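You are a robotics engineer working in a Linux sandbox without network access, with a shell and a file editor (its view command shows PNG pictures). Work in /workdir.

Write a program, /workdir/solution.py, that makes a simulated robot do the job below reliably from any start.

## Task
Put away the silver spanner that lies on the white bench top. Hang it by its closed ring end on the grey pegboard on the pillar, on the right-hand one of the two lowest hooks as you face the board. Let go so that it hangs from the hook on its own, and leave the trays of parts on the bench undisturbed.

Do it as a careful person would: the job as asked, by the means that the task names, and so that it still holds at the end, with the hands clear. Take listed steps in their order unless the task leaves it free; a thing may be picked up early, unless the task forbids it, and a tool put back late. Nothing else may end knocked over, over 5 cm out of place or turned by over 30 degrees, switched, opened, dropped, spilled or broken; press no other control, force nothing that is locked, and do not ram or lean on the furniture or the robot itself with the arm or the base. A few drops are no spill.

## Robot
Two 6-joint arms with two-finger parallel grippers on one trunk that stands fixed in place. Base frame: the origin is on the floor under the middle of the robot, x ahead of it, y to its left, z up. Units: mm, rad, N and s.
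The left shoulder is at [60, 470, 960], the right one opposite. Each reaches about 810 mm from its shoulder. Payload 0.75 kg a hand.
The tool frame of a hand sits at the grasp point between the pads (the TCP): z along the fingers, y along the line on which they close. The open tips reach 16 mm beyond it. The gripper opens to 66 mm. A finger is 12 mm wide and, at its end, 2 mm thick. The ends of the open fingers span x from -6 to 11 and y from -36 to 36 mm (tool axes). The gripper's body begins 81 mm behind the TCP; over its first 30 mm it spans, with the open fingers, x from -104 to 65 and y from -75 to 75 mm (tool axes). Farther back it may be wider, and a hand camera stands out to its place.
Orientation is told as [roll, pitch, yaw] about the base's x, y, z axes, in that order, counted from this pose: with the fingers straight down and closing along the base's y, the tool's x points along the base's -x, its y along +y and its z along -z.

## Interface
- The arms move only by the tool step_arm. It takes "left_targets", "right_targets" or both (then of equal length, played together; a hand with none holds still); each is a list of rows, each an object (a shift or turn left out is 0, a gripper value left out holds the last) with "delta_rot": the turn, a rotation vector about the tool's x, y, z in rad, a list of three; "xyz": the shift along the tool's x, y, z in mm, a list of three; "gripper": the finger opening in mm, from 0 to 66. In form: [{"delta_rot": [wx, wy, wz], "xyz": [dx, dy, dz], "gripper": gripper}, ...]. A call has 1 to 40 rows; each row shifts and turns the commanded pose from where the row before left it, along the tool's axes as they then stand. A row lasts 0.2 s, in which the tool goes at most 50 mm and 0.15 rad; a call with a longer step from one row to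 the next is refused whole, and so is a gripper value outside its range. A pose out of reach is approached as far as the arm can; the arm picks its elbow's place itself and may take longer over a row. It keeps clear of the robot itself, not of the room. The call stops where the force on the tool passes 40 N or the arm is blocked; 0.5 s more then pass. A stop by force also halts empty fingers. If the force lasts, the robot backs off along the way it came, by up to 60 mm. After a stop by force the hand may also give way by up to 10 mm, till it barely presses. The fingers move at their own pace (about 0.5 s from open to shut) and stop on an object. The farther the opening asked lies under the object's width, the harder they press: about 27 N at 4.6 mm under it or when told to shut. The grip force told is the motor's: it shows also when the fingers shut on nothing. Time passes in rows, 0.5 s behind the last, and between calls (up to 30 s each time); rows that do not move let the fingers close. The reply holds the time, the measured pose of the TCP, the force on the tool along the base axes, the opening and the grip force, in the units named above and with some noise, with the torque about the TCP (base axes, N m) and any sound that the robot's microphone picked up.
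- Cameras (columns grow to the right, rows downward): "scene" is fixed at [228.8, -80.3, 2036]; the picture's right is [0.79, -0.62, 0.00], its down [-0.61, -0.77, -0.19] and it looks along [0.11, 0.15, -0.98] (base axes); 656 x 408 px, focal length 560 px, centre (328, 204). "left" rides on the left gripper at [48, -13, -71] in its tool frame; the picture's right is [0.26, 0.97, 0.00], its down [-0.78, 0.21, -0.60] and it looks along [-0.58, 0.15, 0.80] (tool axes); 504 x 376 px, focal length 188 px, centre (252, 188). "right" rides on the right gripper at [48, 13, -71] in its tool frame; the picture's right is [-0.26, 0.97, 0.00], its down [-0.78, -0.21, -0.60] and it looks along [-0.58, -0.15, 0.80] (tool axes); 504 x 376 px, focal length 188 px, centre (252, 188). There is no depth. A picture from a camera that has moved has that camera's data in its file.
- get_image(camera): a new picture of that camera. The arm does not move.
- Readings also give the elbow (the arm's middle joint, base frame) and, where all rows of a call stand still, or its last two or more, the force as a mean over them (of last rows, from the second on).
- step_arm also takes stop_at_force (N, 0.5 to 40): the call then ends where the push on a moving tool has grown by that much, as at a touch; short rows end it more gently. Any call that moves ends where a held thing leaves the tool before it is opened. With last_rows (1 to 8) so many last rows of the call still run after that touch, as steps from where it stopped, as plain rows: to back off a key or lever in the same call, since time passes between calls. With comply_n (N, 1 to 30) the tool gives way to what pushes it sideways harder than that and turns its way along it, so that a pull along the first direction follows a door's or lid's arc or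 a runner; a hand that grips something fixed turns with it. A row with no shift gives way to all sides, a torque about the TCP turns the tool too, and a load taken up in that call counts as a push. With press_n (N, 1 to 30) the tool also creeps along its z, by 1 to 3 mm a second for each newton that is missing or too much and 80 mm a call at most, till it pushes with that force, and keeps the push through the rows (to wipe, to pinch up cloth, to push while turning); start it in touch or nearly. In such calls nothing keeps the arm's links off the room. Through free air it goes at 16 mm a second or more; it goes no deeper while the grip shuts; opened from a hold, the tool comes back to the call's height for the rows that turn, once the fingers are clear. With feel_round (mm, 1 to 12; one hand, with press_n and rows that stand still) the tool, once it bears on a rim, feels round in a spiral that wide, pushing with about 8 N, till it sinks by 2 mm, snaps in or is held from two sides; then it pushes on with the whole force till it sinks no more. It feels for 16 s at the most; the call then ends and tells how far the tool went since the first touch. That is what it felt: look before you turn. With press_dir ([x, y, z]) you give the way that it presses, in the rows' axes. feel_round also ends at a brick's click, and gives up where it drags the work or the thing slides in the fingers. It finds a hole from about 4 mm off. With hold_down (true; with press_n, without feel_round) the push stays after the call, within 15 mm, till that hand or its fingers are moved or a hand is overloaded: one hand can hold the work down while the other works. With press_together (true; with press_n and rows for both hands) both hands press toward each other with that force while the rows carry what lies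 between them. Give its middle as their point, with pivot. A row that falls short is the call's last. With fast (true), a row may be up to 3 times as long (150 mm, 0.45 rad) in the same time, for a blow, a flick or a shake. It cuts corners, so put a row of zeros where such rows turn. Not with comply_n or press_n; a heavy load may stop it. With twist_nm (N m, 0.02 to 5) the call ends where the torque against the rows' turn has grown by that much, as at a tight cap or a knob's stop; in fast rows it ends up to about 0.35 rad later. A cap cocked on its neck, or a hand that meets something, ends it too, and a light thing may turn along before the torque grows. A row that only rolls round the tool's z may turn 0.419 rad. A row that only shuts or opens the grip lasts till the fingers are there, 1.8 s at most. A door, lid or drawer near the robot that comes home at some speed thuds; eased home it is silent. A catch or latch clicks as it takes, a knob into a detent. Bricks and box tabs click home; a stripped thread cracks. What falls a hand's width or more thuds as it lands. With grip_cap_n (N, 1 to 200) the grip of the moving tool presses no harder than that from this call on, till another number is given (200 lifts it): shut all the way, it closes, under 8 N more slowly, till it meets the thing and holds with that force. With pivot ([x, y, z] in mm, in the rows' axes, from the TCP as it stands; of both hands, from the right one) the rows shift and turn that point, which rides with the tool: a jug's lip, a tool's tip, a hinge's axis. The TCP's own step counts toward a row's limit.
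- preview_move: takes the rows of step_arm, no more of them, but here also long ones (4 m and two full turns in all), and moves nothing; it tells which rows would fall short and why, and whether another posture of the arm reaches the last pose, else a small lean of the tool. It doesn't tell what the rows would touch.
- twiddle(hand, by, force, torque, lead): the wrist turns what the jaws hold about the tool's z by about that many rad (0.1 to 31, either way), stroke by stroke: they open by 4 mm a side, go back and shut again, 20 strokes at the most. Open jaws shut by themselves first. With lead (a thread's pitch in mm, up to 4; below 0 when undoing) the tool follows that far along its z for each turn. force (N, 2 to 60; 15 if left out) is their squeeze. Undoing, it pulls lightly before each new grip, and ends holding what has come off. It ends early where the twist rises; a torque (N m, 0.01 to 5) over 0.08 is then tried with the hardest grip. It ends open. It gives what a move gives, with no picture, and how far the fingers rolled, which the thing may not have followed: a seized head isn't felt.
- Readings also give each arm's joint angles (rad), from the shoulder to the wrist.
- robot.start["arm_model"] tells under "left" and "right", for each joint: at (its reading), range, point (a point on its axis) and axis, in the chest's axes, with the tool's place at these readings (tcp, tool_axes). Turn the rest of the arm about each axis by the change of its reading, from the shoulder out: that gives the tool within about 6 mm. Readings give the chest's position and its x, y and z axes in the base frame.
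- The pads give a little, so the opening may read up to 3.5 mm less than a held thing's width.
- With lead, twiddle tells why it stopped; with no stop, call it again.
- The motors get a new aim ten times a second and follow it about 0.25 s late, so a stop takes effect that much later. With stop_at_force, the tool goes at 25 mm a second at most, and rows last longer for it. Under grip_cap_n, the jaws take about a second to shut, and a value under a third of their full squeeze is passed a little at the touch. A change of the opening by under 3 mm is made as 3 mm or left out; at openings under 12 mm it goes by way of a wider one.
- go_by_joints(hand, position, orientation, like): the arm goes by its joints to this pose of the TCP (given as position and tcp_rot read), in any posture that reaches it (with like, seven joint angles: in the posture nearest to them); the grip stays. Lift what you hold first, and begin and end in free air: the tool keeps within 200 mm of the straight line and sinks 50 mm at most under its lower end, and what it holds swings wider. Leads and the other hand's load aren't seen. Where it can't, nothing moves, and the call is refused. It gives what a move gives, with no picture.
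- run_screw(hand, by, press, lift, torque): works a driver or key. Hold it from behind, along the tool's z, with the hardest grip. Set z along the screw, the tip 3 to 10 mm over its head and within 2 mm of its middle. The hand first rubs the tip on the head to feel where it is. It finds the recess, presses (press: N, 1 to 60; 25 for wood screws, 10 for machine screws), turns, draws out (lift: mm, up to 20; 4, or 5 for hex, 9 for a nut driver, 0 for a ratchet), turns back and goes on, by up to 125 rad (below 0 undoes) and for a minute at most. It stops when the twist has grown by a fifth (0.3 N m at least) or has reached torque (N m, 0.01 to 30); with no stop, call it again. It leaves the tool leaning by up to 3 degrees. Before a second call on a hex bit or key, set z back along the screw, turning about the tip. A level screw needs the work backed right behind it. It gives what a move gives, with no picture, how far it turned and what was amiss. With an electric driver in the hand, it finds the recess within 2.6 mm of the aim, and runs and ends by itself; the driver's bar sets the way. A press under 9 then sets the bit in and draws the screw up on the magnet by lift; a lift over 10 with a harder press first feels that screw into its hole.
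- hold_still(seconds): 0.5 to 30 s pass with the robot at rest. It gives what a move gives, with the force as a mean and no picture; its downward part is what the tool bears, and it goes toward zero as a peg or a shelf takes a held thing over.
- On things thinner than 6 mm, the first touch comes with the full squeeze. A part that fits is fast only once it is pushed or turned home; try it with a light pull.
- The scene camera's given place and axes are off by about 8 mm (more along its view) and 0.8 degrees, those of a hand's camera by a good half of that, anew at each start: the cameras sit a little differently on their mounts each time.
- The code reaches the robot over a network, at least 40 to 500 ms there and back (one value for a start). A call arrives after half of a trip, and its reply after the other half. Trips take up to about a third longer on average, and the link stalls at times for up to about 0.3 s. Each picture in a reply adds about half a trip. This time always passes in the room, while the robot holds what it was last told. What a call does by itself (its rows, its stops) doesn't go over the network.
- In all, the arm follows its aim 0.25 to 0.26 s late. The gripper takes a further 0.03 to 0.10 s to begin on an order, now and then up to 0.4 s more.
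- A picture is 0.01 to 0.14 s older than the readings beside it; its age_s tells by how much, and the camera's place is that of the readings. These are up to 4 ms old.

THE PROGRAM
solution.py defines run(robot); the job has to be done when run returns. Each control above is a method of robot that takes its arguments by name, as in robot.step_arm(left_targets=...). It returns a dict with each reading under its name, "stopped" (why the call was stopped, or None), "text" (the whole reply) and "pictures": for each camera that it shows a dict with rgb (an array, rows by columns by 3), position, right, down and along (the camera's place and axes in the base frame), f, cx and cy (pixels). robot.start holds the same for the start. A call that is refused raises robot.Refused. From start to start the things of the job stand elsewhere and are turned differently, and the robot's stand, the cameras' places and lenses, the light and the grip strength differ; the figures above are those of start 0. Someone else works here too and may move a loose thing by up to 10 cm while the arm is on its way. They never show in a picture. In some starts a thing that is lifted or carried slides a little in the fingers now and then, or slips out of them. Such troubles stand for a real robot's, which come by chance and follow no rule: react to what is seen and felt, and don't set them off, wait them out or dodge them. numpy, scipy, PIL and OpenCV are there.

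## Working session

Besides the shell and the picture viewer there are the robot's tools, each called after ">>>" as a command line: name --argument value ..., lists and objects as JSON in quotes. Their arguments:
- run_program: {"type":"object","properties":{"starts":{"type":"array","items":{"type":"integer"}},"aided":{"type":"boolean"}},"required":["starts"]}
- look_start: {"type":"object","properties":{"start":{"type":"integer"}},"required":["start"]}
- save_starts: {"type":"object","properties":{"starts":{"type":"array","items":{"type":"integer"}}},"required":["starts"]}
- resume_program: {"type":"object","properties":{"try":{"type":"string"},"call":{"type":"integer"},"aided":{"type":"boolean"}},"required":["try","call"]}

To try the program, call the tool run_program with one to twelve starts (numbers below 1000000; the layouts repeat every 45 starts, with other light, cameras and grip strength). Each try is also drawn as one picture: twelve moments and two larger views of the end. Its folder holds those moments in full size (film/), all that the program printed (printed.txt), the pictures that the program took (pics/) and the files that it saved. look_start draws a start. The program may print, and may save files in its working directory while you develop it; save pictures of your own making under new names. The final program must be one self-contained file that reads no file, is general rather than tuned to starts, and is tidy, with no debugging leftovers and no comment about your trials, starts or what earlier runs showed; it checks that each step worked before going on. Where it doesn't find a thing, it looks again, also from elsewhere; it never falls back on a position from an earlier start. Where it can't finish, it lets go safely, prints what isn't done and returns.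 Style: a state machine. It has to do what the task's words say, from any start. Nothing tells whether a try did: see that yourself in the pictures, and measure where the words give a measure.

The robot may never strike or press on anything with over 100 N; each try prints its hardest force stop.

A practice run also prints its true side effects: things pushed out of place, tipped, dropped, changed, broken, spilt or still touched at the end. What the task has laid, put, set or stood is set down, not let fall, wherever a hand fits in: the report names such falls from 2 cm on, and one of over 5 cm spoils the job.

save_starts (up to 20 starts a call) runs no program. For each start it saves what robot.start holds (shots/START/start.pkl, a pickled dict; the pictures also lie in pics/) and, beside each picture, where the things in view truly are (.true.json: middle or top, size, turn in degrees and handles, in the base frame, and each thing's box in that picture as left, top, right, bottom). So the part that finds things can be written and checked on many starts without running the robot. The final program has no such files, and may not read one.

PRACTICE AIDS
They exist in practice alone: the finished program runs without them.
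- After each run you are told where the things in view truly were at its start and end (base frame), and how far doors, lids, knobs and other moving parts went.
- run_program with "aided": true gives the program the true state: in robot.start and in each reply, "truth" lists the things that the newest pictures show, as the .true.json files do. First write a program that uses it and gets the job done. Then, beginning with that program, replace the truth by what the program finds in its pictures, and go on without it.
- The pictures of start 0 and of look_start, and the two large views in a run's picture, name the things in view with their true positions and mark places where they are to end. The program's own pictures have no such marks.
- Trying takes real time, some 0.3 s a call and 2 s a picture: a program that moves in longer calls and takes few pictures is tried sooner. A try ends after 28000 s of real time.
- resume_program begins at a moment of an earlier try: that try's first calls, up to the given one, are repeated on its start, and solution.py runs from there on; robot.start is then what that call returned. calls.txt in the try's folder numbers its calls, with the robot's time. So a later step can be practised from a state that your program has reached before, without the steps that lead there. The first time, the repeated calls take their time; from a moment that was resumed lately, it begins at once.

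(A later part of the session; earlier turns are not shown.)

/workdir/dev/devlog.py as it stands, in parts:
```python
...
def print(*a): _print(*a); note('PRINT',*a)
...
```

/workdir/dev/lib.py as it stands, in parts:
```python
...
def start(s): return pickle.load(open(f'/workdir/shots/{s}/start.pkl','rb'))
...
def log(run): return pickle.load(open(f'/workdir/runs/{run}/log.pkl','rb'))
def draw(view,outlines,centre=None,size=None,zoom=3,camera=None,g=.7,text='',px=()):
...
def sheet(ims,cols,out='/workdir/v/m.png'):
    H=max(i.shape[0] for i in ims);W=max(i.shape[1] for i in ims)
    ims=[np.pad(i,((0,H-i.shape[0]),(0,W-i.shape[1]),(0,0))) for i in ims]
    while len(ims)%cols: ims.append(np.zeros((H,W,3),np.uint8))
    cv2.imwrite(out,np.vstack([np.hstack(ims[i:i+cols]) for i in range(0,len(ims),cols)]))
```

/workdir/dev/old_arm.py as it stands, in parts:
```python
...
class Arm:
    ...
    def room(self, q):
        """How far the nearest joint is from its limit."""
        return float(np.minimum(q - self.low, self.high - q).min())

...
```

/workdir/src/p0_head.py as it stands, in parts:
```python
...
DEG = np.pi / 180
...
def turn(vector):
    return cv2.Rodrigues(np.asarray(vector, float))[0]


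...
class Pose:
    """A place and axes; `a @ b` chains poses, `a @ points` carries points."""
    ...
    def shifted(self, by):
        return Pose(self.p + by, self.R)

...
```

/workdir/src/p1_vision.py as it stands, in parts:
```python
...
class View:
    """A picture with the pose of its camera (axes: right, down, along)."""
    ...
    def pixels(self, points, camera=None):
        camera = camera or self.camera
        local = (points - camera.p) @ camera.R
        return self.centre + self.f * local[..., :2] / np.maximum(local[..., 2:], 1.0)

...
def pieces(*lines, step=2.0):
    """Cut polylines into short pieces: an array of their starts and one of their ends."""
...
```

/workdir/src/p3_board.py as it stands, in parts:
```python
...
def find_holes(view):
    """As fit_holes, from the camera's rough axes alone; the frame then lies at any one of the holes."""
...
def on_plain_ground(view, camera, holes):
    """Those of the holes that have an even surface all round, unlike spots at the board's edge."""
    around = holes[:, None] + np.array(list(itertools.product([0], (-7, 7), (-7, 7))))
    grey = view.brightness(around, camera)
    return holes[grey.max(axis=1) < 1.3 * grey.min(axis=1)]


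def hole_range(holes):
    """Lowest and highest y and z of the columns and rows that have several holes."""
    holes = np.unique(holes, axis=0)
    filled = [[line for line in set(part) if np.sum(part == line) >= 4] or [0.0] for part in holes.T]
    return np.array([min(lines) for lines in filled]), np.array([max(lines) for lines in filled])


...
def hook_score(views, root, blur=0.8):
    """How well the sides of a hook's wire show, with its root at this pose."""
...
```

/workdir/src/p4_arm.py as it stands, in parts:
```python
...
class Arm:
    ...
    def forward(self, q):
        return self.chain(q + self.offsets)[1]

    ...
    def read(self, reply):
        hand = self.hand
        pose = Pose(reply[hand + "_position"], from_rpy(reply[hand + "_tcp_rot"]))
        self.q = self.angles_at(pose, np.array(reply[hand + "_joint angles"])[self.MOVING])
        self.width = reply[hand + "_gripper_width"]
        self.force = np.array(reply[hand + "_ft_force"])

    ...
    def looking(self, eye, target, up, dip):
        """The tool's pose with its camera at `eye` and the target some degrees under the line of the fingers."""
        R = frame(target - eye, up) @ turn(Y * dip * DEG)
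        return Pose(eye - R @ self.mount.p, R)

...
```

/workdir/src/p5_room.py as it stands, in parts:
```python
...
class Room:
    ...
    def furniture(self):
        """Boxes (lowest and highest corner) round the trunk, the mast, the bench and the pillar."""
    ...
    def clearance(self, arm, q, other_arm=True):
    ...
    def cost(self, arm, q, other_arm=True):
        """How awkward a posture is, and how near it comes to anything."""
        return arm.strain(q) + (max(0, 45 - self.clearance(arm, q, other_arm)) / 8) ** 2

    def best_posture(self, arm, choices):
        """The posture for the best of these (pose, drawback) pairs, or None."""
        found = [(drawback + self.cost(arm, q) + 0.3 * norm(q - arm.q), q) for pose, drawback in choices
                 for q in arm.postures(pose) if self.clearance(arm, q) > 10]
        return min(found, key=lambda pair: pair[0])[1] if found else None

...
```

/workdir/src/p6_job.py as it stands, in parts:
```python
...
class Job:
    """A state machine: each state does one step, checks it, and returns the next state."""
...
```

```bash
cd /workdir && cat src/p2_spanner.py src/p3_board.py; cat dev/lib.py dev/mk.sh; ls runs | tail -30; nproc
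```

```text
# ---------------------------------------------------------------- the spanner

# Its frame: origin in the middle, x from the ring to the open end, z along the ring's bore.
RING = np.array([-76.7, 0, 0])
BORE_RADIUS, HALF_HEIGHT = 7.3, 4.1
SHAFT_SIDE = np.array([[-65, 6.9, 0], [-55, 5.9, 0], [-25, 5.7, 0], [5, 5.9, 0], [35, 6.7, 0], [47, 7.5, 0], [58, 9, 0]])
SHAFT = pieces(SHAFT_SIDE, SHAFT_SIDE * [1, -1, 1], step=3.0)
RIM, BORE = pieces(arc(RING[0], 10.2), step=1.5), pieces(arc(RING[0], BORE_RADIUS), step=1.5)
HEAD = pieces(arc(72, 14.4, 40, 320), [[81, 6.6, 0], *arc(73, 6.6, 90, 270), [81, -6.6, 0]])
BEYOND_ENDS = pieces(*([[96 * end, side, 0], [150 * end, side, 0]] for end in (1, -1) for side in (6, -6)), step=3.0)

Fit = namedtuple("Fit", "pose score shaft ring head")


def ring_outline(eye):
    """The ring's edges that show from a place in the spanner's frame."""
    face = np.sign(eye[2]) * HALF_HEIGHT * Z
    rim, bore = (RIM - face).mean(axis=0), (BORE - face).mean(axis=0)
    outside = np.sum((eye - rim) * (rim - RING) * [1, 1, 0], axis=1) > 0
    mouth = bore + (eye - bore) * 2 * HALF_HEIGHT / (abs(eye[2]) + HALF_HEIGHT)
    inside = np.linalg.norm(mouth - face - RING, axis=1) < BORE_RADIUS
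    return np.concatenate([RIM + face, BORE + face, RIM[:, outside] - face, BORE[:, inside] - face], axis=1)


def spanner_outline(view, pose):
    """The spanner's edges that a view shows, and for each of shaft, ring and head their weights."""
    eye = pose.inverse() @ view.camera.p
    parts = [SHAFT, ring_outline(eye), HEAD + 2 * np.sign(eye[2]) * Z]
    outline = np.concatenate(parts, axis=1)
    weights = block_diag(*(np.full(part.shape[1], 1 / part.shape[1]) for part in parts))
    return outline, weights * view.shows(pose @ outline[0], margin=5)


def fit_spanner(view, guess, depth, tilts, trust=(1, 1, 1)):
    """Refine a pose. It may stray by about `depth` along the line of sight and `tilts` about its x and y."""
    axes = frame(guess.p - view.camera.p, guess.R[:, 0])

    def pose(x):
        return Pose(guess.p + axes @ (x[:3] * [1, 1, 3]), guess.R @ turn(x[3:] / [20, 40, 70]))

    def score(x):
        stray = (3 * x[2] / depth) ** 2 + np.sum((x[3:5] / [20, 40] / tilts) ** 2)
        return view.match(pose(x) @ outline, blur) @ shares - 0.006 * stray

    x = np.zeros(6)
    for blur in (2.4, 1.3, 0.8):
        outline, weights = spanner_outline(view, pose(x))
        shares = trust @ weights / max(np.sum(trust @ weights), 0.5)
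        x, _ = climb(score, x, np.full(6, 0.8 * blur))
    matches = view.match(pose(x) @ outline, blur)
    return Fit(pose(x), matches @ shares, *(weights @ matches / np.maximum(weights.sum(axis=1), 0.5)))


def lying_guesses(view, middle, span, grain, count):
    """The level poses within `span` of a point, and as high, that look most like the spanner."""
    axis = np.arange(-span - 90, span + 90, grain)
    image, shown = view.flattened(Pose(middle + 2 * Z), axis, axis)
    field = [part * shown for part in edge_field(image, 1.0)]
    parts = [SHAFT, RIM, BORE, HEAD, BEYOND_ENDS]
    outline = np.concatenate(parts, axis=1)
    weights = np.concatenate([np.full(part.shape[1], share / part.shape[1])
                              for part, share in zip(parts, (0.4, 0.15, 0.15, 0.3, -0.3))])
    half = int(152 / grain) + 1
    best, best_heading = np.full(shown.shape, -1.0), np.zeros(shown.shape)
    for heading in np.arange(0, 360, 2.5) * DEG:
        a, b = (outline @ turn(Z * heading).T)[..., :2]
        column, row = np.round((a + b) / 2 / grain + half).astype(int).T
        twice = 2 * np.arctan2(*(b - a).T[::-1])
        score = np.zeros(shown.shape)
        for part, sign in zip(field, (np.cos(twice), np.sin(twice))):
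            kernel = np.zeros((2 * half + 1, 2 * half + 1), np.float32)
            np.add.at(kernel, (row, column), -sign * weights)
            score += cv2.filter2D(part, -1, kernel, borderType=cv2.BORDER_CONSTANT)
        best_heading[score > best] = heading
        best = np.maximum(best, score)
    within = np.abs(axis) <= span
    rows, columns = np.nonzero((best == ndimage.maximum_filter(best, int(30 / grain))) & within & within[:, None])
    return [Pose(middle + [axis[columns[i]], axis[rows[i]], 0], turn(Z * best_heading[rows[i], columns[i]]))
            for i in np.argsort(-best[rows, columns])[:count]]


def fit_lying(view, guess):
    """Refine the pose of a spanner that lies flat."""
    fit = fit_spanner(view, guess, 6, (2 * DEG, 1.5 * DEG))
    return fit._replace(pose=Pose(fit.pose.p, frame(Z, fit.pose.R[:, 0])))


def find_lying(view, middle, span, grain, count):
    """Fits of the spanner lying round about a point, the best first.

    All its parts have to show, and the ground should be alike on both its sides, unlike at an edge.
    """
    def judged(fit):
        left, right = (view.brightness(fit.pose @ (np.outer(range(-55, 50, 5), X) + side * Y)) for side in (14, -14))
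        alike = np.mean(np.abs(np.log(left / right)) < 0.4)
        return fit._replace(score=(2 * fit.score + min(fit.shaft, fit.ring, fit.head)) / 3 * (0.6 + 0.4 * alike))

    fits = [max((judged(fit_lying(view, guess @ Pose([0, 0, 0], turn(Z * end)))) for end in (0, np.pi)),
                key=lambda fit: fit.score) for guess in lying_guesses(view, middle, span, grain, count)]
    return sorted(fits, key=lambda fit: -fit.score)


def follow_lying(view, guess):
    """Fit the lying spanner again, within a finger's width of where it was seen."""
    outline, weights = spanner_outline(view, guess)
    near = [guess @ Pose([x, y, 0]) for x in range(-12, 13, 3) for y in range(-12, 13)]
    return fit_lying(view, max(near, key=lambda pose: view.match(pose @ outline, 1.3) @ weights.sum(axis=0)))


def find_held(view, guess, span, pivot=None):
    """Fit the spanner in the air: first its ring, within `span` of the guess, and from that the rest.

    If the camera's own hand holds it, the fingers hide much, but the shaft runs through the `pivot` between them.
    """
    ring = guess @ RING
    distance = norm(ring - view.camera.p)
    across = np.arange(-span, span + 0.1, distance / 110)
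    along = np.arange(-span, span + 0.1, distance / 22)
    grid = np.stack(np.meshgrid(across, across, along, indexing="ij"), axis=-1)
    grid[..., :2] *= 1 + grid[..., 2:] / distance
    shifts = grid @ frame(ring - view.camera.p, guess.R[:, 0]).T
    face = (guess @ ring_outline(guess.inverse() @ view.camera.p))[:, :RIM.shape[1] + BORE.shape[1]:2]
    scores = np.array([view.match(face[:, None, None] + layer[:, :, None], 1.3).mean(axis=-1) for layer in shifts])
    peaks = scores == ndimage.maximum_filter(scores, 5)
    fits = []
    for shift in shifts[peaks][np.argsort(-scores[peaks])[:3]]:
        pose = guess.shifted(shift)
        if pivot is None:
            outline, weights = spanner_outline(view, pose)
            poses = [swung(pose, pitch * DEG, yaw * DEG) for pitch in range(-30, 31, 3) for yaw in range(-8, 9)]
            pose = max(poses, key=lambda pose: view.match(pose @ outline, 1.3) @ weights.sum(axis=0))
            fits.append(fit_spanner(view, pose, 15, (5 * DEG, 15 * DEG)))
        else:
            fit = fit_spanner(view, through(pose, pivot), 15, (3 * DEG, 1.5 * DEG), trust=(0.4, 1, 0.1))
            fits.append(fit._replace(pose=through(fit.pose, pivot)))
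    return max(fits, key=lambda fit: fit.score)


def swung(pose, pitch, yaw=0.0):
    """The spanner turned about its ring."""
    return pose @ Pose(RING, turn([0, pitch, yaw])) @ Pose(-RING)


def through(pose, point):
    """The spanner pitched about its ring so that its shaft runs level with a point."""
    x, _, z = pose.inverse() @ point - RING
    return swung(pose, -np.arctan2(z, x))
# ---------------------------------------------------------------- the pegboard

# Its frame has the base's axes and lies in its face, at the hole in its lower right corner.
PITCH = 25.0


def dark_spots(rgb):
    """Pixels at the middles of small dark spots."""
    grey = np.log(cv2.cvtColor(rgb, cv2.COLOR_RGB2GRAY).astype(np.float32) + 8)
    strength = 0
    for size in (1.2, 2.0, 3.2):
        soft = cv2.GaussianBlur(grey, (0, 0), size)
        xx, yy, xy = (cv2.Sobel(soft, -1, i, j) / 4 for i, j in ((2, 0), (0, 2), (1, 1)))
        strength = np.maximum(strength, size ** 2 * np.sqrt(np.maximum(xx * yy - xy ** 2, 0)) * (xx > 0))
    s = cv2.GaussianBlur(strength, (0, 0), 1.0)
    v, u = np.add(np.nonzero(((s == ndimage.maximum_filter(s, 7)) & (s > 0.05))[3:-3, 3:-3]), 3)

    def peak(before, after):
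        return (after - before) / (2 * (2 * s[v, u] - after - before) + 1e-9)

    return np.column_stack([u + peak(s[v, u - 1], s[v, u + 1]), v + peak(s[v - 1, u], s[v + 1, u])]) + 0.5


def match_holes(view, spots, camera, slack, reach=np.inf):
    """The spots that lie within `slack` mm of a hole, among other such spots, and those holes."""
    rays = view.rays(spots, camera)
    hits = camera.p - rays * camera.p[0] / np.maximum(rays[:, :1], 0.05)
    holes = np.round(hits / PITCH) * PITCH
    near = (np.linalg.norm(hits - holes, axis=1) < slack) & (np.linalg.norm(holes, axis=1) < reach)
    spots, holes = spots[near], holes[near]
    company = cKDTree(np.unique(holes, axis=0)).query_ball_point(holes, 1.5 * PITCH, return_length=True) >= 4
    return spots[company], holes[company]


def fit_holes(view, spots, guess, stages):
    """The camera's pose before the board and the holes that it sees, or None if they are too few."""
    camera = guess
    for slack, reach in stages:
        seen, holes = match_holes(view, spots, camera, slack, reach)
        if len(holes) < 8:
            return None

        def misses(x):
            moved = camera.nudged(x, 200)
            return np.r_[(view.pixels(holes, moved) - seen).ravel(), moved.gap(guess, 10)[3:]]

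        camera = camera.nudged(least_squares(misses, np.zeros(6), loss="soft_l1", f_scale=0.5).x, 200)
    return camera, holes


def find_holes(view):
    """As fit_holes, from the camera's rough axes alone; the frame then lies at any one of the holes."""
    spots = dark_spots(view.rgb)
    rays = view.rays(spots)
    ahead = rays[:, 0] > 0.25 * np.linalg.norm(rays, axis=1)
    spots, slopes = spots[ahead], rays[ahead] / rays[ahead, :1]
    if len(spots) < 30:
        return None
    tree = cKDTree(slopes)
    step = np.median(tree.query(slopes, 5)[0][:, 1:], axis=1)
    square = np.array(list(itertools.product([0], (-1, 0, 1), (-1, 0, 1))))
    uneven = tree.query(slopes[:, None] + step[:, None, None] * square)[0].max(axis=1) / step
    stages = [(7, 40), (6, 60), (5, 90), (4, 140), (4, 220), (3, 400), (3, 600)]
    fits = [fit_holes(view, spots, Pose(-slopes[i] * PITCH / step[i], view.camera.R), stages)
            for i in np.argsort(uneven)[:4]]
    return max((fit for fit in fits if fit and len(fit[1]) >= 40), key=lambda fit: len(fit[1]), default=None)


def on_plain_ground(view, camera, holes):
    """Those of the holes that have an even surface all round, unlike spots at the board's edge."""
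    around = holes[:, None] + np.array(list(itertools.product([0], (-7, 7), (-7, 7))))
    grey = view.brightness(around, camera)
    return holes[grey.max(axis=1) < 1.3 * grey.min(axis=1)]


def hole_range(holes):
    """Lowest and highest y and z of the columns and rows that have several holes."""
    holes = np.unique(holes, axis=0)
    filled = [[line for line in set(part) if np.sum(part == line) >= 4] or [0.0] for part in holes.T]
    return np.array([min(lines) for lines in filled]), np.array([max(lines) for lines in filled])


# A hook's wire from the hole that holds it: down the board, out along the rod, and up the tip.
HOOK = np.array([[-4.0, 0, 0], [-5, 0, -20], [-82, 0, -15], [-92, 0, 3]])
HOOK_AXIS = pieces(HOOK[:2], HOOK[1:3], HOOK[2:], step=3.0)
WIRE_RADIUS = 2.5


def off_wire(point):
    """How far a point, given from a hook's root, is from the middle of its wire."""
    return float(np.linalg.norm(pieces(HOOK, step=0.5)[0] - point, axis=1).min())


def hook_score(views, root, blur=0.8):
    """How well the sides of a hook's wire show, with its root at this pose."""
    axis = root @ HOOK_AXIS
    total = weight = 0
    for view in views:
        sight = axis[0] - view.camera.p
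        across = np.cross(axis[1] - axis[0], sight)
        length = np.linalg.norm(across, axis=1)
        seen = length / np.sum(sight ** 2, axis=1) * view.shows(axis[0])
        for side in (WIRE_RADIUS, -WIRE_RADIUS):
            total += view.match(axis + side * across / length[:, None], blur) @ seen
            weight += seen.sum()
    return total / (weight + 0.02)


def find_hook(views, holes):
    """The root of the rightmost hook in the lowest row of hooks, or None."""
    _, (_, width, height) = hole_range(holes)
    roots = np.array(list(itertools.product([0], np.arange(0, width + 1, PITCH), np.arange(0, height + 1, PITCH))))
    scores = np.array([hook_score(views, Pose(root)) for root in roots])
    hooks = roots[scores > max(0.25, 0.55 * scores.max())]
    return min(hooks, key=lambda root: (root[2], root[1]), default=None)


import pickle,json,glob,time,sys
for _f in sorted(glob.glob('/workdir/src/p[0-9]*.py')): exec(compile(open(_f).read(),_f,'exec'))
np.set_printoptions(suppress=True,precision=2,linewidth=200)
def start(s): return pickle.load(open(f'/workdir/shots/{s}/start.pkl','rb'))
def truth(s): return json.load(open(f'/workdir/shots/{s}/pics/000_scene.true.json'))['things']
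def log(run): return pickle.load(open(f'/workdir/runs/{run}/log.pkl','rb'))
def draw(view,outlines,centre=None,size=None,zoom=3,camera=None,g=.7,text='',px=()):
    im=(255*(view.rgb[:,:,::-1]/255.)**g).astype(np.uint8)
    if centre is None: centre=view.centre; size=2*view.centre
    size=np.broadcast_to(size,2)
    o=np.array(centre)-size/2
    M=np.array([[zoom,0,-zoom*(o[0]-.5)-.5],[0,zoom,-zoom*(o[1]-.5)-.5]])
    im=cv2.warpAffine(im,M,tuple((size*zoom).astype(int)),flags=cv2.INTER_CUBIC)
    for k,ol in enumerate(outlines):
        pts=(ol[0]+ol[1])/2 if ol.ndim==3 else ol
        for q in (view.pixels(pts,camera)-o)*zoom:
            if np.abs(q).max()<5000: cv2.circle(im,(int(q[0]),int(q[1])),1 if zoom>1.5 or ol.ndim==2 else 0,[(0,0,255),(0,255,255),(255,128,0)][k%3],-1)
    for q in px:
        q=(q-o)*zoom; cv2.circle(im,(int(q[0]),int(q[1])),3,(0,255,0),1)
    cv2.putText(im,text,(3,14),0,.45,(255,0,255),1)
    return im
def sheet(ims,cols,out='/workdir/v/m.png'):
    H=max(i.shape[0] for i in ims);W=max(i.shape[1] for i in ims)
    ims=[np.pad(i,((0,H-i.shape[0]),(0,W-i.shape[1]),(0,0))) for i in ims]
    while len(ims)%cols: ims.append(np.zeros((H,W,3),np.uint8))
    cv2.imwrite(out,np.vstack([np.hstack(ims[i:i+cols]) for i in range(0,len(ims),cols)]))
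#!/bin/bash
cd /workdir; cat src/p[0-9]*.py dev/devlog.py "$@" > solution.py; python3 -c "import ast;ast.parse(open('solution.py').read())"
002_start1
004_start0
005_start1
006_start28
007_start28
008_start0
008_start11
008_start16
008_start19
008_start2
008_start8
009_start0
010_start11
010_start16
010_start4
011_start0
011_start11
012_start13
012_start14
012_start16
012_start2
012_start28
012_start6
2
```

```bash
cd /workdir && time python3 dev/t6.py; cat dev/lay.py; python3 dev/lay.py | head -40
```

```text
16 (229, 141) r3c0(3s) r1c1 r1c0 r1c0 TROUBLE there is no free way for the left arm rows 86
16 (229, 41) r3c0(3s) r1c0 r1c0 r1c0 l3c0(8s) l1c0 l1c1 | l2c0 r1c0 r1c0 G1 r1c0 l1c0 r3c0 r1c0 | s12 l2c16 0 0 0 0 0 0 0 0 0 11 rows 456
16 (279, 91) r3c0(3s) r1c0 r1c0 r1c0 l3c0(4s) l1c0 l1c1 | l1c0 r1c0 r1c0 G1 r1c0 l1c0 r2c0 r1c0 | s4 l2c16 0 0 0 0 0 0 0 0 0 0 rows 427
16 (279, 191) r3c0(3s) r1c0 r1c0 r1c0 TROUBLE there is no free way for the left arm rows 86
0 (329, 41) r3c0(2s) r1c0 r1c0 r1c0 l2c0 l1c0 l1c0 | l2c0 r1c0 r1c0 G0 r1c0 l1c0 r2c0 r1c0 | s8 l2c16 0 0 0 0 0 0 0 0 0 0 rows 392
6 [429.0, 41.0] r3c0(4s) r1c0 r1c1 r1c0 l2c0 l1c0 l1c0 | l1c0 r1c0 r1c0 G1 r1c0 l1c0 r2c0 r1c0 | s12 l1c16 0 0 0 0 0 0 0 0 0 0 rows 475
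13 [479.0, 91.0] r3c0(3s) r1c0 r1c0 r1c0 l2c0 l1c0 l2c0 | l1c0 r1c0 r1c0 G19 P2/94 G2 r1c0 l1c0 r2c0 r1c0 | s8 l1c16 0 0 0 0 0 0 0 0 0 0 rows 456
0 (479, 41) r3c0(2s) r1c0 r1c0 r1c0 l2c0 l1c0 l2c0 | l1c0 r1c0 r1c0 G3 r1c0 l1c0 r1c0 r2c0 | s12 l1c16 0 2 1 0 0 0 0 0 0 0 rows 447
exec(open('dev/lib.py').read())
class Rb: pass
rb=Rb(); rb.start=start(0); A=Arm(rb,'left'); print(A.low,A.high,A.reach,A.fore,A.upper,A.shoulder,A.side)
A=Arm(rb,'right'); print(A.low,A.high,A.side)
print([k for k in rb.start])
print(rb.start['text'][:1500])
for s in range(30):
    T={t['name']:t for t in truth(s)}
    h=[t for n,t in T.items() if 'hook' in n]
    sp=T.get('spanner'); st=start(s)
    print(s,h[0]['top'] if h else None,sp and (sp['centre'],sp['yaw']),np.round(st['left_position']),np.round(st['right_position']),np.round(st['pictures']['scene']['position']))
[-3.05 -1.82  0.03 -3.05 -1.83 -3.05] [3.05 1.22 3.11 3.05 2.2  3.05] 199.80850832734828 300.0377809543325 [ 59.53   0.   299.96] [ 60.  469.9 960.1] -1.0
[-3.05 -1.82  0.03 -3.05 -1.83 -3.05] [3.05 1.22 3.11 3.05 2.2  3.05] 1.0
['stopped', 'text', 't', 'left_position', 'left_tcp_rot', 'left_ft_force', 'left_ft_torque', 'left_gripper_width', 'left_grip_force', 'left_joint angles', 'left_elbow', 'right_position', 'right_tcp_rot', 'right_ft_force', 'right_ft_torque', 'right_gripper_width', 'right_grip_force', 'right_joint angles', 'right_elbow', 'chest position', 'chest axes', 'pictures', 'arm_model']
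t: 0.0
left_position: [300.2, 470.2, 1157.6]
left_tcp_rot: [-0.002, 0.009, -0.002]
left_ft_force: [0.6, 0.4, -0.1]
left_ft_torque: [0.05, 0.08, -0.01]
left_gripper_width: 66.1
left_grip_force: 0.1
left_joint angles: [-0.002, -0.337, 0.0, 1.587, 0.002, 1.901, -0.003]
left_elbow: [17.1, 470.0, 1262.9]
right_position: [300.3, -469.9, 1158.4]
right_tcp_rot: [0.002, 0.005, 0.003]
right_ft_force: [-0.3, 0.5, 0.5]
right_ft_torque: [0.02, 0.01, -0.03]
right_gripper_width: 66.1
right_grip_force: 0.0
right_joint angles: [-0.002, -0.337, 0.0, 1.585, 0.003, 1.901, -0.003]
right_elbow: [16.9, -470.2, 1262.9]
chest position: [-0.0, -0.1, 960.1]
chest axes: [[1.0, 0.0, 0.0], [0.0, 1.0, 0.0], [0.0, 0.0, 1.0]]
0 [429.0, 141.0, 1227.0] ([593.0, -192.0, 804.0], -20.0) [ 300.  470. 1158.] [ 300. -470. 1158.] [ 229.  -80. 2036.]
1 [429.0, 91.0, 1227.0] ([579.0, -403.0, 804.0], -152.0) [ 300.  470. 1158.] [ 300. -470. 1158.] [  30. -109. 2121.]
2 [379.0, 191.0, 1227.0] ([535.0, -173.0, 804.0], 85.0) [ 300.  470. 1158.] [ 300. -470. 1158.] [  56.   27. 2013.]
3 [429.0, 141.0, 1227.0] ([651.0, -341.0, 804.0], 57.0) [ 300.  470. 1158.] [ 301. -470. 1158.] [   4. -163. 2083.]
4 [429.0, 141.0, 1227.0] ([586.0, -263.0, 804.0], 151.0) [ 300.  470. 1158.] [ 300. -470. 1158.] [  22. -130. 2020.]
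5 [379.0, 141.0, 1227.0] ([655.0, -222.0, 804.0], 85.0) [ 300.  470. 1158.] [ 301. -470. 1158.] [ 117.  -41. 2075.]
6 [429.0, 41.0, 1227.0] ([627.0, -312.0, 804.0], 152.0) [ 301.  471. 1158.] [ 301. -470. 1158.] [ 193. -191. 2094.]
7 [429.0, 91.0, 1227.0] ([612.0, -288.0, 804.0], 152.0) [ 301.  470. 1158.] [ 300. -470. 1159.] [ 333. -228. 2086.]
8 [429.0, 41.0, 1227.0] ([614.0, -308.0, 804.0], 116.0) [ 301.  470. 1158.] [ 301. -470. 1159.] [ 424. -224. 2114.]
9 [429.0, 141.0, 1227.0] ([602.0, -368.0, 804.0], -113.0) [ 300.  470. 1158.] [ 300. -470. 1158.] [ 517. -119. 2161.]
10 [379.0, 91.0, 1227.0] ([624.0, -246.0, 804.0], -73.0) [ 300.  470. 1158.] [ 300. -470. 1158.] [ 224.  -25. 2108.]
11 [379.0, 141.0, 1227.0] ([517.0, -197.0, 804.0], 1.0) [ 300.  470. 1158.] [ 301. -470. 1159.] [ -46.  -80. 1956.]
12 [429.0, 141.0, 1227.0] ([671.0, -333.0, 804.0], 155.0) [ 300.  470. 1158.] [ 300. -470. 1159.] [ 538. -104. 2147.]
13 [479.0, 91.0, 1227.0] ([689.0, -262.0, 804.0], 89.0) [ 300.  470. 1158.] [ 301. -470. 1158.] [ 422. -105. 2104.]
14 [429.0, 91.0, 1227.0] ([645.0, -151.0, 804.0], -48.0) [ 300.  470. 1158.] [ 300. -470. 1158.] [ 501. -269. 2013.]
15 [379.0, 141.0, 1227.0] ([597.0, -174.0, 804.0], 74.0) [ 300.  470. 1158.] [ 300. -471. 1158.] [  48. -102. 2018.]
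16 [229.0, 141.0, 1227.0] ([431.0, -112.0, 804.0], 79.0) [ 286.  552. 1158.] [ 301. -470. 1158.] [ -29. -120. 2054.]
17 [379.0, 91.0, 1227.0] ([605.0, -365.0, 804.0], 148.0) [ 300.  470. 1158.] [ 300. -470. 1158.] [ 238. -106. 2166.]
real	0m53.741s
user	0m53.376s
sys	0m0.130s
```

```bash
cd /workdir && cat > dev/t9.py <<'E'
exec(open('dev/lib.py').read())
class Rb:
    Refused=KeyError
rb=Rb(); rb.start=start(16); J=Job(rb); room=J.room; L,R=J.left,J.right
for h in ((229,141),(279,191),(229,191)):
    corner=np.array([h[0]+54,h[1]-75,1016.5]); room.corner=corner; room.boxes=room.furniture()
    print(h,'start',L.q,room.clearance(L,L.q))
    for eye, roll in (([-270, 250, 200], 0), ([-240, 180, 140], -25), ([-230, 130, 290], 20),([-200, 200, 240], 0), ([-190, 20, 190], 0), ([-200, 120, 130], 20)):
        rolled = Pose([0, 0, 0], turn(Z * roll * DEG))
        g=room.best_posture(L,[(L.looking(corner+eye + aside * Y, corner+[0,75,190], Z, 14) @ rolled, (aside / 40) ** 2) for aside in range(-80, 81, 40)])
        print(g, g is not None and (room.clearance(L,g),room.cost(L,g),L.forward(g).p))
    for q in ([0,-.6,1.5,0,2.0,0],[0,-.8,1.8,0,1.9,0],[0,-.7,1.5,0,1.2,0],[0,-.6,1.4,0,-.8,0]):
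        print(q,[round(room.clearance(L,np.array([s,*q[1:]]))) for s in np.arange(0,3,.25)])
E
python3 dev/t9.py; ls runs/012_start16 runs/012_start16/film | head -40
```

```text
(229, 141) start [-0.35 -0.34  1.59  0.    1.9  -0.35] 42.88673467752716
[ 2.36 -0.41  2.38 -1.65  1.95 -1.22] (68.22208664285407, np.float64(1.0383705217111907), array([  84.8 ,  234.82, 1184.23]))
[ 2.07 -0.2   2.53 -1.84  1.93 -0.44] (61.37610270059258, np.float64(0.7075777996909315), array([ 121.46,  206.52, 1143.19]))
[ 2.07 -0.25  1.78 -1.42  1.84 -1.92] (37.72332259515713, np.float64(0.906841634500948), array([ 115.66,  176.16, 1246.73]))
None False
[ 1.78  0.11  1.88 -1.69  1.93 -1.2 ] (17.427025370840965, np.float64(12.64114269303196), array([ 176.77,  127.87, 1176.98]))
[ 1.83 -0.13  2.53 -2.02  1.86 -1.11] (30.668431541395478, np.float64(3.3628955203294373), array([ 162.6 ,  187.04, 1140.31]))
[0, -0.6, 1.5, 0, 2.0, 0] [7, -14, -29, -67, -27, -1, 30, 66, 70, 70, 70, 70]
[0, -0.8, 1.8, 0, 1.9, 0] [28, 14, -12, -40, -8, 15, 33, 34, 34, 34, 34, 34]
[0, -0.7, 1.5, 0, 1.2, 0] [-18, -29, -56, -59, -54, -10, 22, 22, 22, 22, 22, 22]
[0, -0.6, 1.4, 0, -0.8, 0] [31, 22, 6, -15, 12, 22, 35, 50, 50, 50, 50, 50]
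(279, 191) start [-0.35 -0.34  1.59  0.    1.9  -0.35] 20.46629944483837
[ 2.37 -0.7   2.56 -1.69  1.94 -1.34] (68.22208664285411, np.float64(0.9388076390206106), array([ 134.8 ,  284.82, 1184.23]))
[ 1.94 -0.44  2.73 -1.93  1.82 -0.45] (61.376102700592526, np.float64(0.02826831342181696), array([ 171.46,  256.52, 1143.19]))
[ 1.98 -0.47  1.96 -1.43  1.76 -1.97] (37.7233225951571, np.float64(0.8273442820961125), array([ 165.66,  226.16, 1246.73]))
None False
[ 1.6   0.3   1.61 -1.66  2.11 -1.31] (25.21033698511974, np.float64(10.468414688782138), array([ 219.94,  129.19, 1176.98]))
[ 1.61 -0.13  2.54 -2.06  1.85 -1.1 ] (29.49598135631601, np.float64(3.873196820145965), array([ 218.38,  211.95, 1141.67]))
[0, -0.6, 1.5, 0, 2.0, 0] [-3, -31, -47, -17, 22, 49, 70, 70, 70, 70, 70, 60]
[0, -0.8, 1.8, 0, 1.9, 0] [20, -22, -15, 10, 34, 34, 34, 34, 34, 34, 34, 34]
[0, -0.7, 1.5, 0, 1.2, 0] [-21, -54, -52, -47, -4, 22, 22, 22, 22, 22, 22, 22]
[0, -0.6, 1.4, 0, -0.8, 0] [31, 5, 13, 34, 47, 50, 50, 50, 50, 50, 50, 50]
(229, 191) start [-0.35 -0.34  1.59  0.    1.9  -0.35] -7.1132653224728415
[ 2.56 -0.54  2.47 -1.6   2.14 -1.27] (59.36012312049128, np.float64(5.043447769458942), array([  84.8 ,  284.82, 1184.23]))
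[ 2.21 -0.35  2.66 -1.76  2.02 -0.49] (61.376102700592526, np.float64(2.160964207681259), array([ 121.46,  256.52, 1143.19]))
[ 2.17 -0.39  1.9  -1.43  1.94 -1.92] (37.723322595157214, np.float64(1.749937676940514), array([ 115.66,  226.16, 1246.73]))
None False
[ 1.81 -0.04  2.07 -1.66  1.96 -1.17] (17.427025370841193, np.float64(13.081023223380377), array([ 176.77,  177.87, 1176.98]))
[ 1.91 -0.28  2.69 -1.98  1.9  -1.14] (30.668431541395535, np.float64(3.681026128039095), array([ 162.6 ,  237.04, 1140.31]))
[0, -0.6, 1.5, 0, 2.0, 0] [-24, -46, -76, -67, -28, -1, 30, 66, 70, 70, 69, 45]
[0, -0.8, 1.8, 0, 1.9, 0] [-13, -22, -62, -40, -8, 10, 33, 34, 34, 34, 34, 26]
[0, -0.7, 1.5, 0, 1.2, 0] [-44, -55, -75, -67, -54, -10, 22, 22, 22, 22, 22, 22]
[0, -0.6, 1.4, 0, -0.8, 0] [-5, -12, -37, -16, -3, 13, 34, 50, 50, 50, 50, 45]
runs/012_start16:
calls.txt
film
film.png
log.pkl
log.txt
pics
printed.txt
solution.py

runs/012_start16/film:
00_0s.png
01_18s.png
02_35s.png
03_57s.png
04_72s.png
05_90s.png
06_100s.png
07_114s.png
08_131s.png
09_155s.png
10_174s.png
11_192s.png
```

```bash
cd /workdir && cat dev/pics.py dev/mont.py; python3 dev/pics.py 012_start16 2 1.4 0:4; grep -n -m12 "mv l" runs/012_start16/log.txt
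```

```text
exec(open('dev/lib.py').read())
run=sys.argv[1]; Lg=log(run); cols=int(sys.argv[2]); zoom=float(sys.argv[3])
idx=[i for a in sys.argv[4:] for i in (range(*map(int,a.split(':'))) if ':' in a else [int(a)])] or range(len(Lg))
sheet([draw(View(Lg[i]['pic']),[],zoom=zoom,g=.8,text=f"{i} {Lg[i]['hand']} {Lg[i]['tag']}") for i in idx if i<len(Lg)],cols)
import sys,cv2,numpy as np,glob
def mont(files,out,cols=3,g=0.7,scale=1):
    ims=[]
    for f in files:
        im=cv2.imread(f) if isinstance(f,str) else f
        im=(255*(im/255.)**g).astype(np.uint8)
        if scale!=1: im=cv2.resize(im,None,fx=scale,fy=scale,interpolation=cv2.INTER_CUBIC if scale>1 else cv2.INTER_AREA)
        if isinstance(f,str): cv2.putText(im,f.split('/')[-1][:-4],(5,15),0,.5,(0,255,255),1)
        ims.append(im)
    H=max(i.shape[0] for i in ims);W=max(i.shape[1] for i in ims)
    ims=[np.pad(i,((0,H-i.shape[0]),(0,W-i.shape[1]),(0,0))) for i in ims]
    while len(ims)%cols: ims.append(np.zeros((H,W,3),np.uint8))
    cv2.imwrite(out,np.vstack([np.hstack(ims[i:i+cols]) for i in range(0,len(ims),cols)]))
if __name__=='__main__':
    mont(sys.argv[3:],'v/m.png',int(sys.argv[1]),scale=float(sys.argv[2]))
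15:[35]   mv l 12 [ 114.  591. 1280.] err [-13.4  -0.8   1.3] [ 0.6 -2.4  0.3] q [-0.15 -1.04  1.67 -0.61  1.75 -0.25] lag [ 6. -6.  0. -6.  6.  5.] F [ 1. -1. 11.] w 65.9
16:[38]   mv l 19 [ 73. 491. 992.] err [18.1  4.2 34.9] [-0.7 -8.   8. ] q [ 0.43 -1.29  2.44 -0.2   1.91 -0.44] lag [-133.   34. -117.  -68.  -43.   -9.] F [ 5. -2.  9.] w 65.9
17:[44]   mv l 20 [  41.  310. 1238.] err [ 6.8  1.7 30.7] [-0.5 -8.3  7.4] q [ 0.49 -1.13  1.89  0.81  1.54 -0.99] lag [-739.    2. -115.  422.  308. -422.] F [ -6.  -2. -12.] w 65.9
18:[46]   mv l 17 [   2.  320. 1066.] err [ 53.9  -9.1 181.7] [-44.5   7.4  35.2] q [-0.35 -1.06  1.81  1.15  2.19 -1.41] lag [-2249.  -345.  -345.  1117.   566.  -799.] F [-5. -3.  4.] w 65.9
19:[48]   mv l 10 [   5.  289. 1354.] err [  52.1   25.2 -103.4] [28.3 14.6 25.9] q [-0.12 -1.05  1.81  1.04  2.04 -1.32] lag [-674.  -57.   89. -128.  558.   94.] F [-6.  0.  2.] w 65.9
36:[68]   mv l 17 [ -25.  288. 1344.] err [  86.1  100.8 -167. ] [ 81.8 -28.1  34.7] q [-0.16 -1.11  1.89  0.51  2.19 -1.27] lag [-1036.     6.  -312. -1215.  1039.  -177.] F [ 2.  3. 11.] w 65.9
37:[70]   mv l 18 [ -17.  276. 1252.] err [ 77.1 117.4 -76.9] [ 62.  -16.5  34.6] q [-0.13 -1.11  1.89  0.48  2.19 -1.26] lag [-977.   44. -369. -850.  920. -200.] F [ 3. -2. -4.] w 65.9
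38:[71]   mv l 18 [ -19.  277. 1249.] err [ 80.  123.  -71.6] [ 62.8 -17.4  36.7] q [-0.14 -1.11  1.88  0.44  2.19 -1.27] lag [-1005.    44.  -386.  -871.   922.  -222.] F [  3.   4. -10.] w 65.9
55:[91]   mv l 18 [ -16.  277. 1248.] err [ 75.7 126.9 -68.7] [ 62.8 -15.8  37.6] q [-0.12 -1.11  1.86  0.42  2.19 -1.26] lag [-988.   41. -387. -864.  924. -209.] F [  2.   3. -13.] w 65.9
56:[92]   mv l 18 [ -17.  278. 1248.] err [ 76.9 129.1 -67.7] [ 63.1 -15.5  38.7] q [-0.12 -1.11  1.85  0.39  2.19 -1.26] lag [-987.   43. -387. -870.  921. -212.] F [  0.  -1. -12.] w 65.9
57:[94]   mv l 18 [ -17.  279. 1247.] err [ 75.8 131.6 -65.8] [ 63.  -14.9  39.4] q [-0.09 -1.11  1.85  0.37  2.19 -1.24] lag [-966.   43. -388. -871.  919. -192.] F [ -0.  -4. -11.] w 65.9
74:[114]   mv l 19 [ -19.  281. 1247.] err [ 78.3 133.  -64.5] [ 63.1 -15.8  40.4] q [-0.07 -1.11  1.84  0.35  2.19 -1.23] lag [-967.   43. -391. -877.  917. -197.] F [ 0. -4. -6.] w 65.9
```

View /workdir/v/m.png

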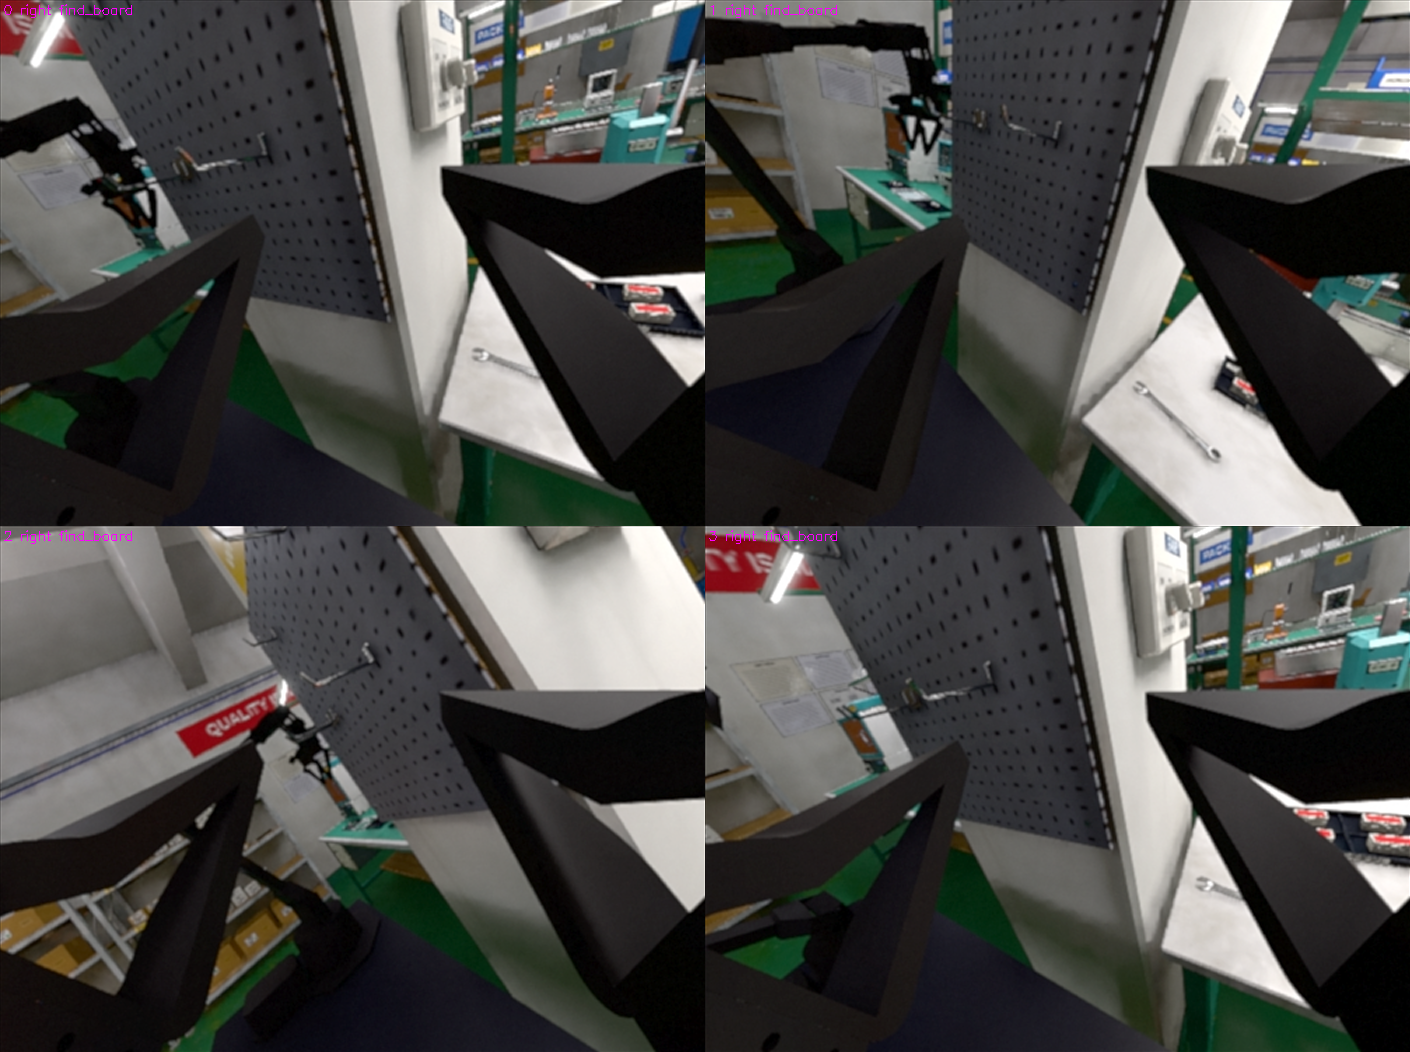

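```bash
cd /workdir && python3 dev/pics.py 012_start6 2 1.4 3:7; cat > dev/t10.py <<'E'
exec(open('dev/lib.py').read())
for run in ('012_start6','012_start2','011_start0'):
    Lg=log(run); views=[]
    txt=[l for l in open(f'runs/{run}/log.txt') if 'sight_board' in l][-1]
    corner=np.array(eval('['+','.join(txt.split('[')[2].split(']')[0].split())+']'))
    for e in Lg[:6]:
        v=View(e['pic'],Pose(*e['cam'])); f=find_holes(v)
        sh=np.round((v.camera.p-f[0].p-corner)/25)*[0,25,25]; v.camera=f[0].shifted(sh); views.append(v)
        print(hole_range(on_plain_ground(v,*f)+sh))
    roots=np.array(list(itertools.product([0],np.arange(0,400,25),np.arange(0,700,25))))
    sc=np.array([hook_score(views,Pose(r)) for r in roots])
    for i in np.argsort(-sc)[:6]: print(roots[i],round(sc[i],2))
E
python3 dev/t10.py
```

```text
(array([0., 0., 0.]), array([  0., 325., 375.]))
(array([ 0., -0.,  0.]), array([  0., 325., 325.]))
(array([0., 0., 0.]), array([  0., 300., 450.]))
(array([0., 0., 0.]), array([  0., 300., 300.]))
(array([ 0.,  0., 75.]), array([  0., 225., 325.]))
(array([-0.,  0.,  0.]), array([ -0., 225., 275.]))
[  0  75 225] 0.53
[  0 375 525] 0.43
[  0 350 500] 0.29
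[  0 250 400] 0.26
[  0 275 600] 0.24
[  0 350 375] 0.24
(array([0., 0., 0.]), array([  0., 275., 375.]))
(array([0., 0., 0.]), array([  0., 300., 325.]))
(array([0., 0., 0.]), array([  0., 175., 375.]))
(array([0., 0., 0.]), array([  0., 225., 300.]))
(array([0., 0., 0.]), array([  0., 200., 325.]))
(array([0., 0., 0.]), array([  0., 250., 275.]))
[  0  75 225] 0.51
[  0 350 500] 0.32
[  0 375 525] 0.3
[  0 350 400] 0.26
[  0 250 400] 0.25
[  0 350 375] 0.25
(array([ 0.,  0., 25.]), array([  0., 250., 450.]))
(array([0., 0., 0.]), array([  0., 325., 350.]))
(array([ 0.,  0., 25.]), array([  0., 200., 375.]))
(array([0., 0., 0.]), array([  0., 225., 300.]))
(array([0., 0., 0.]), array([  0., 225., 325.]))
(array([0., 0., 0.]), array([  0., 275., 275.]))
[  0  75 225] 0.5
[  0  75 400] 0.5
[  0 250 400] 0.27
[  0 350  25] 0.25
[  0 325 475] 0.25
[  0 375   0] 0.21
```

View /workdir/v/m.png

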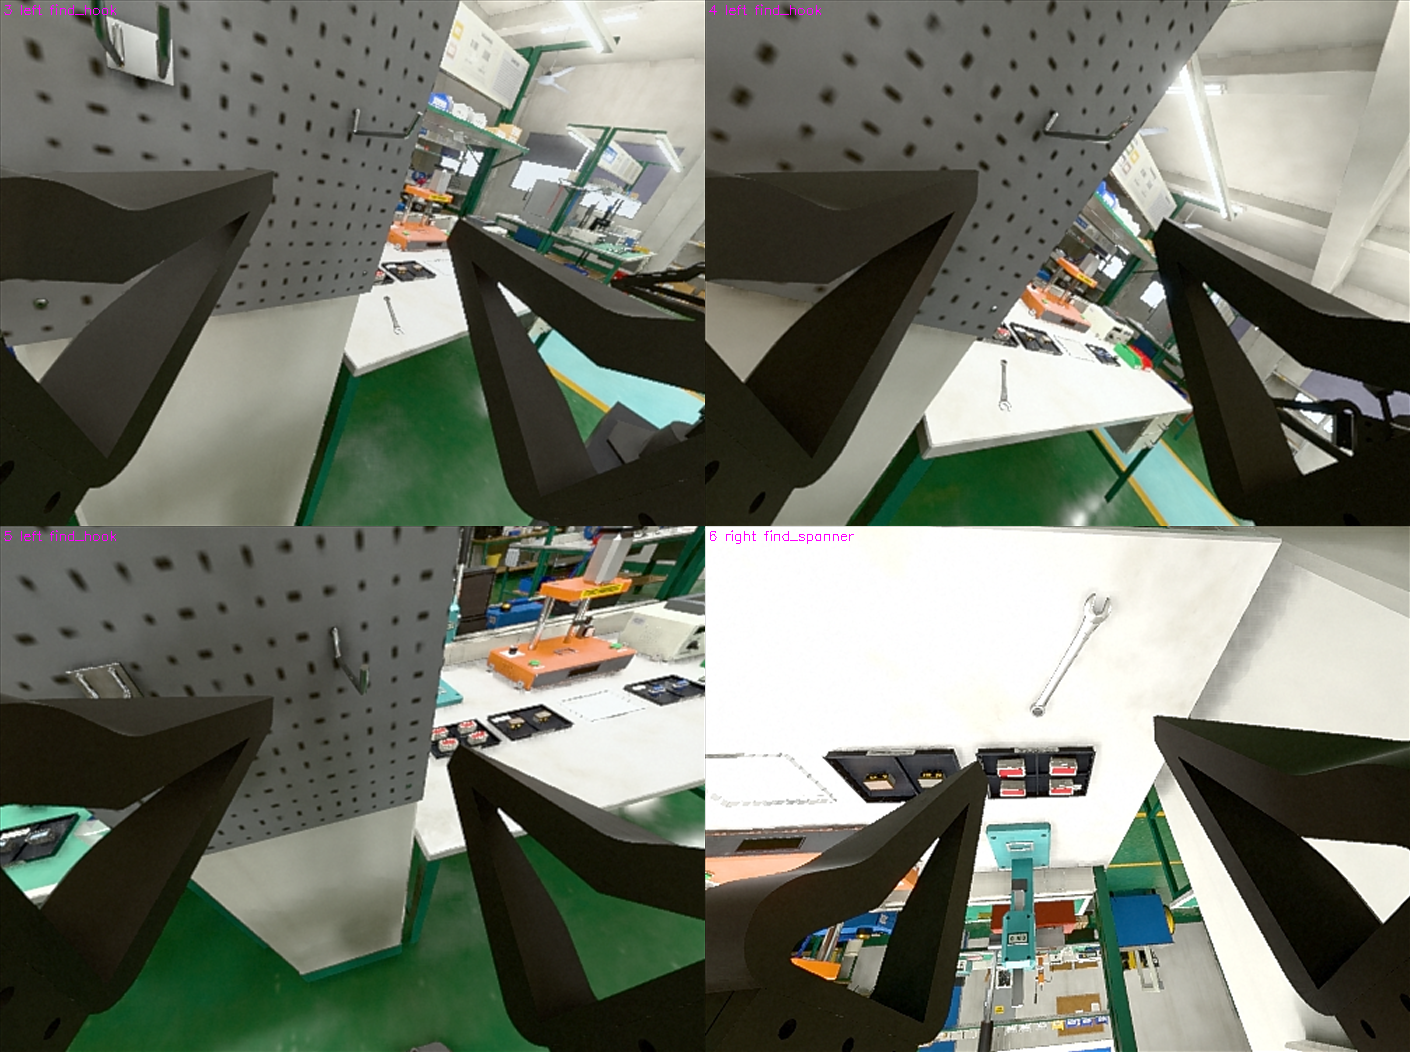

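```bash
cd /workdir && cat > dev/t10.py <<'E'
exec(open('dev/lib.py').read())
ims=[]
for run,idx in (('012_start6',(0,1,2,3)),('012_start2',(1,3))):
    Lg=log(run); views=[]
    txt=[l for l in open(f'runs/{run}/log.txt') if 'sight_board' in l][-1]
    corner=np.array(eval('['+','.join(txt.split('[')[2].split(']')[0].split())+']'))
    for i in idx:
        e=Lg[i]
        v=View(e['pic'],Pose(*e['cam'])); f=find_holes(v)
        sh=np.round((v.camera.p-f[0].p-corner)/25)*[0,25,25]; v.camera=f[0].shifted(sh)
        ol=[pieces([[0,y,205],[-100,y,205]],step=10) for y in (235,265)]+[pieces([[0,250,380],[-100,250,380]],step=10)]
        ims.append(draw(v,ol,v.pixels(np.array([-40,250,270.])),(160,200),3))
sheet(ims,3)
E
python3 dev/t10.py
```

```text
(no output)
```

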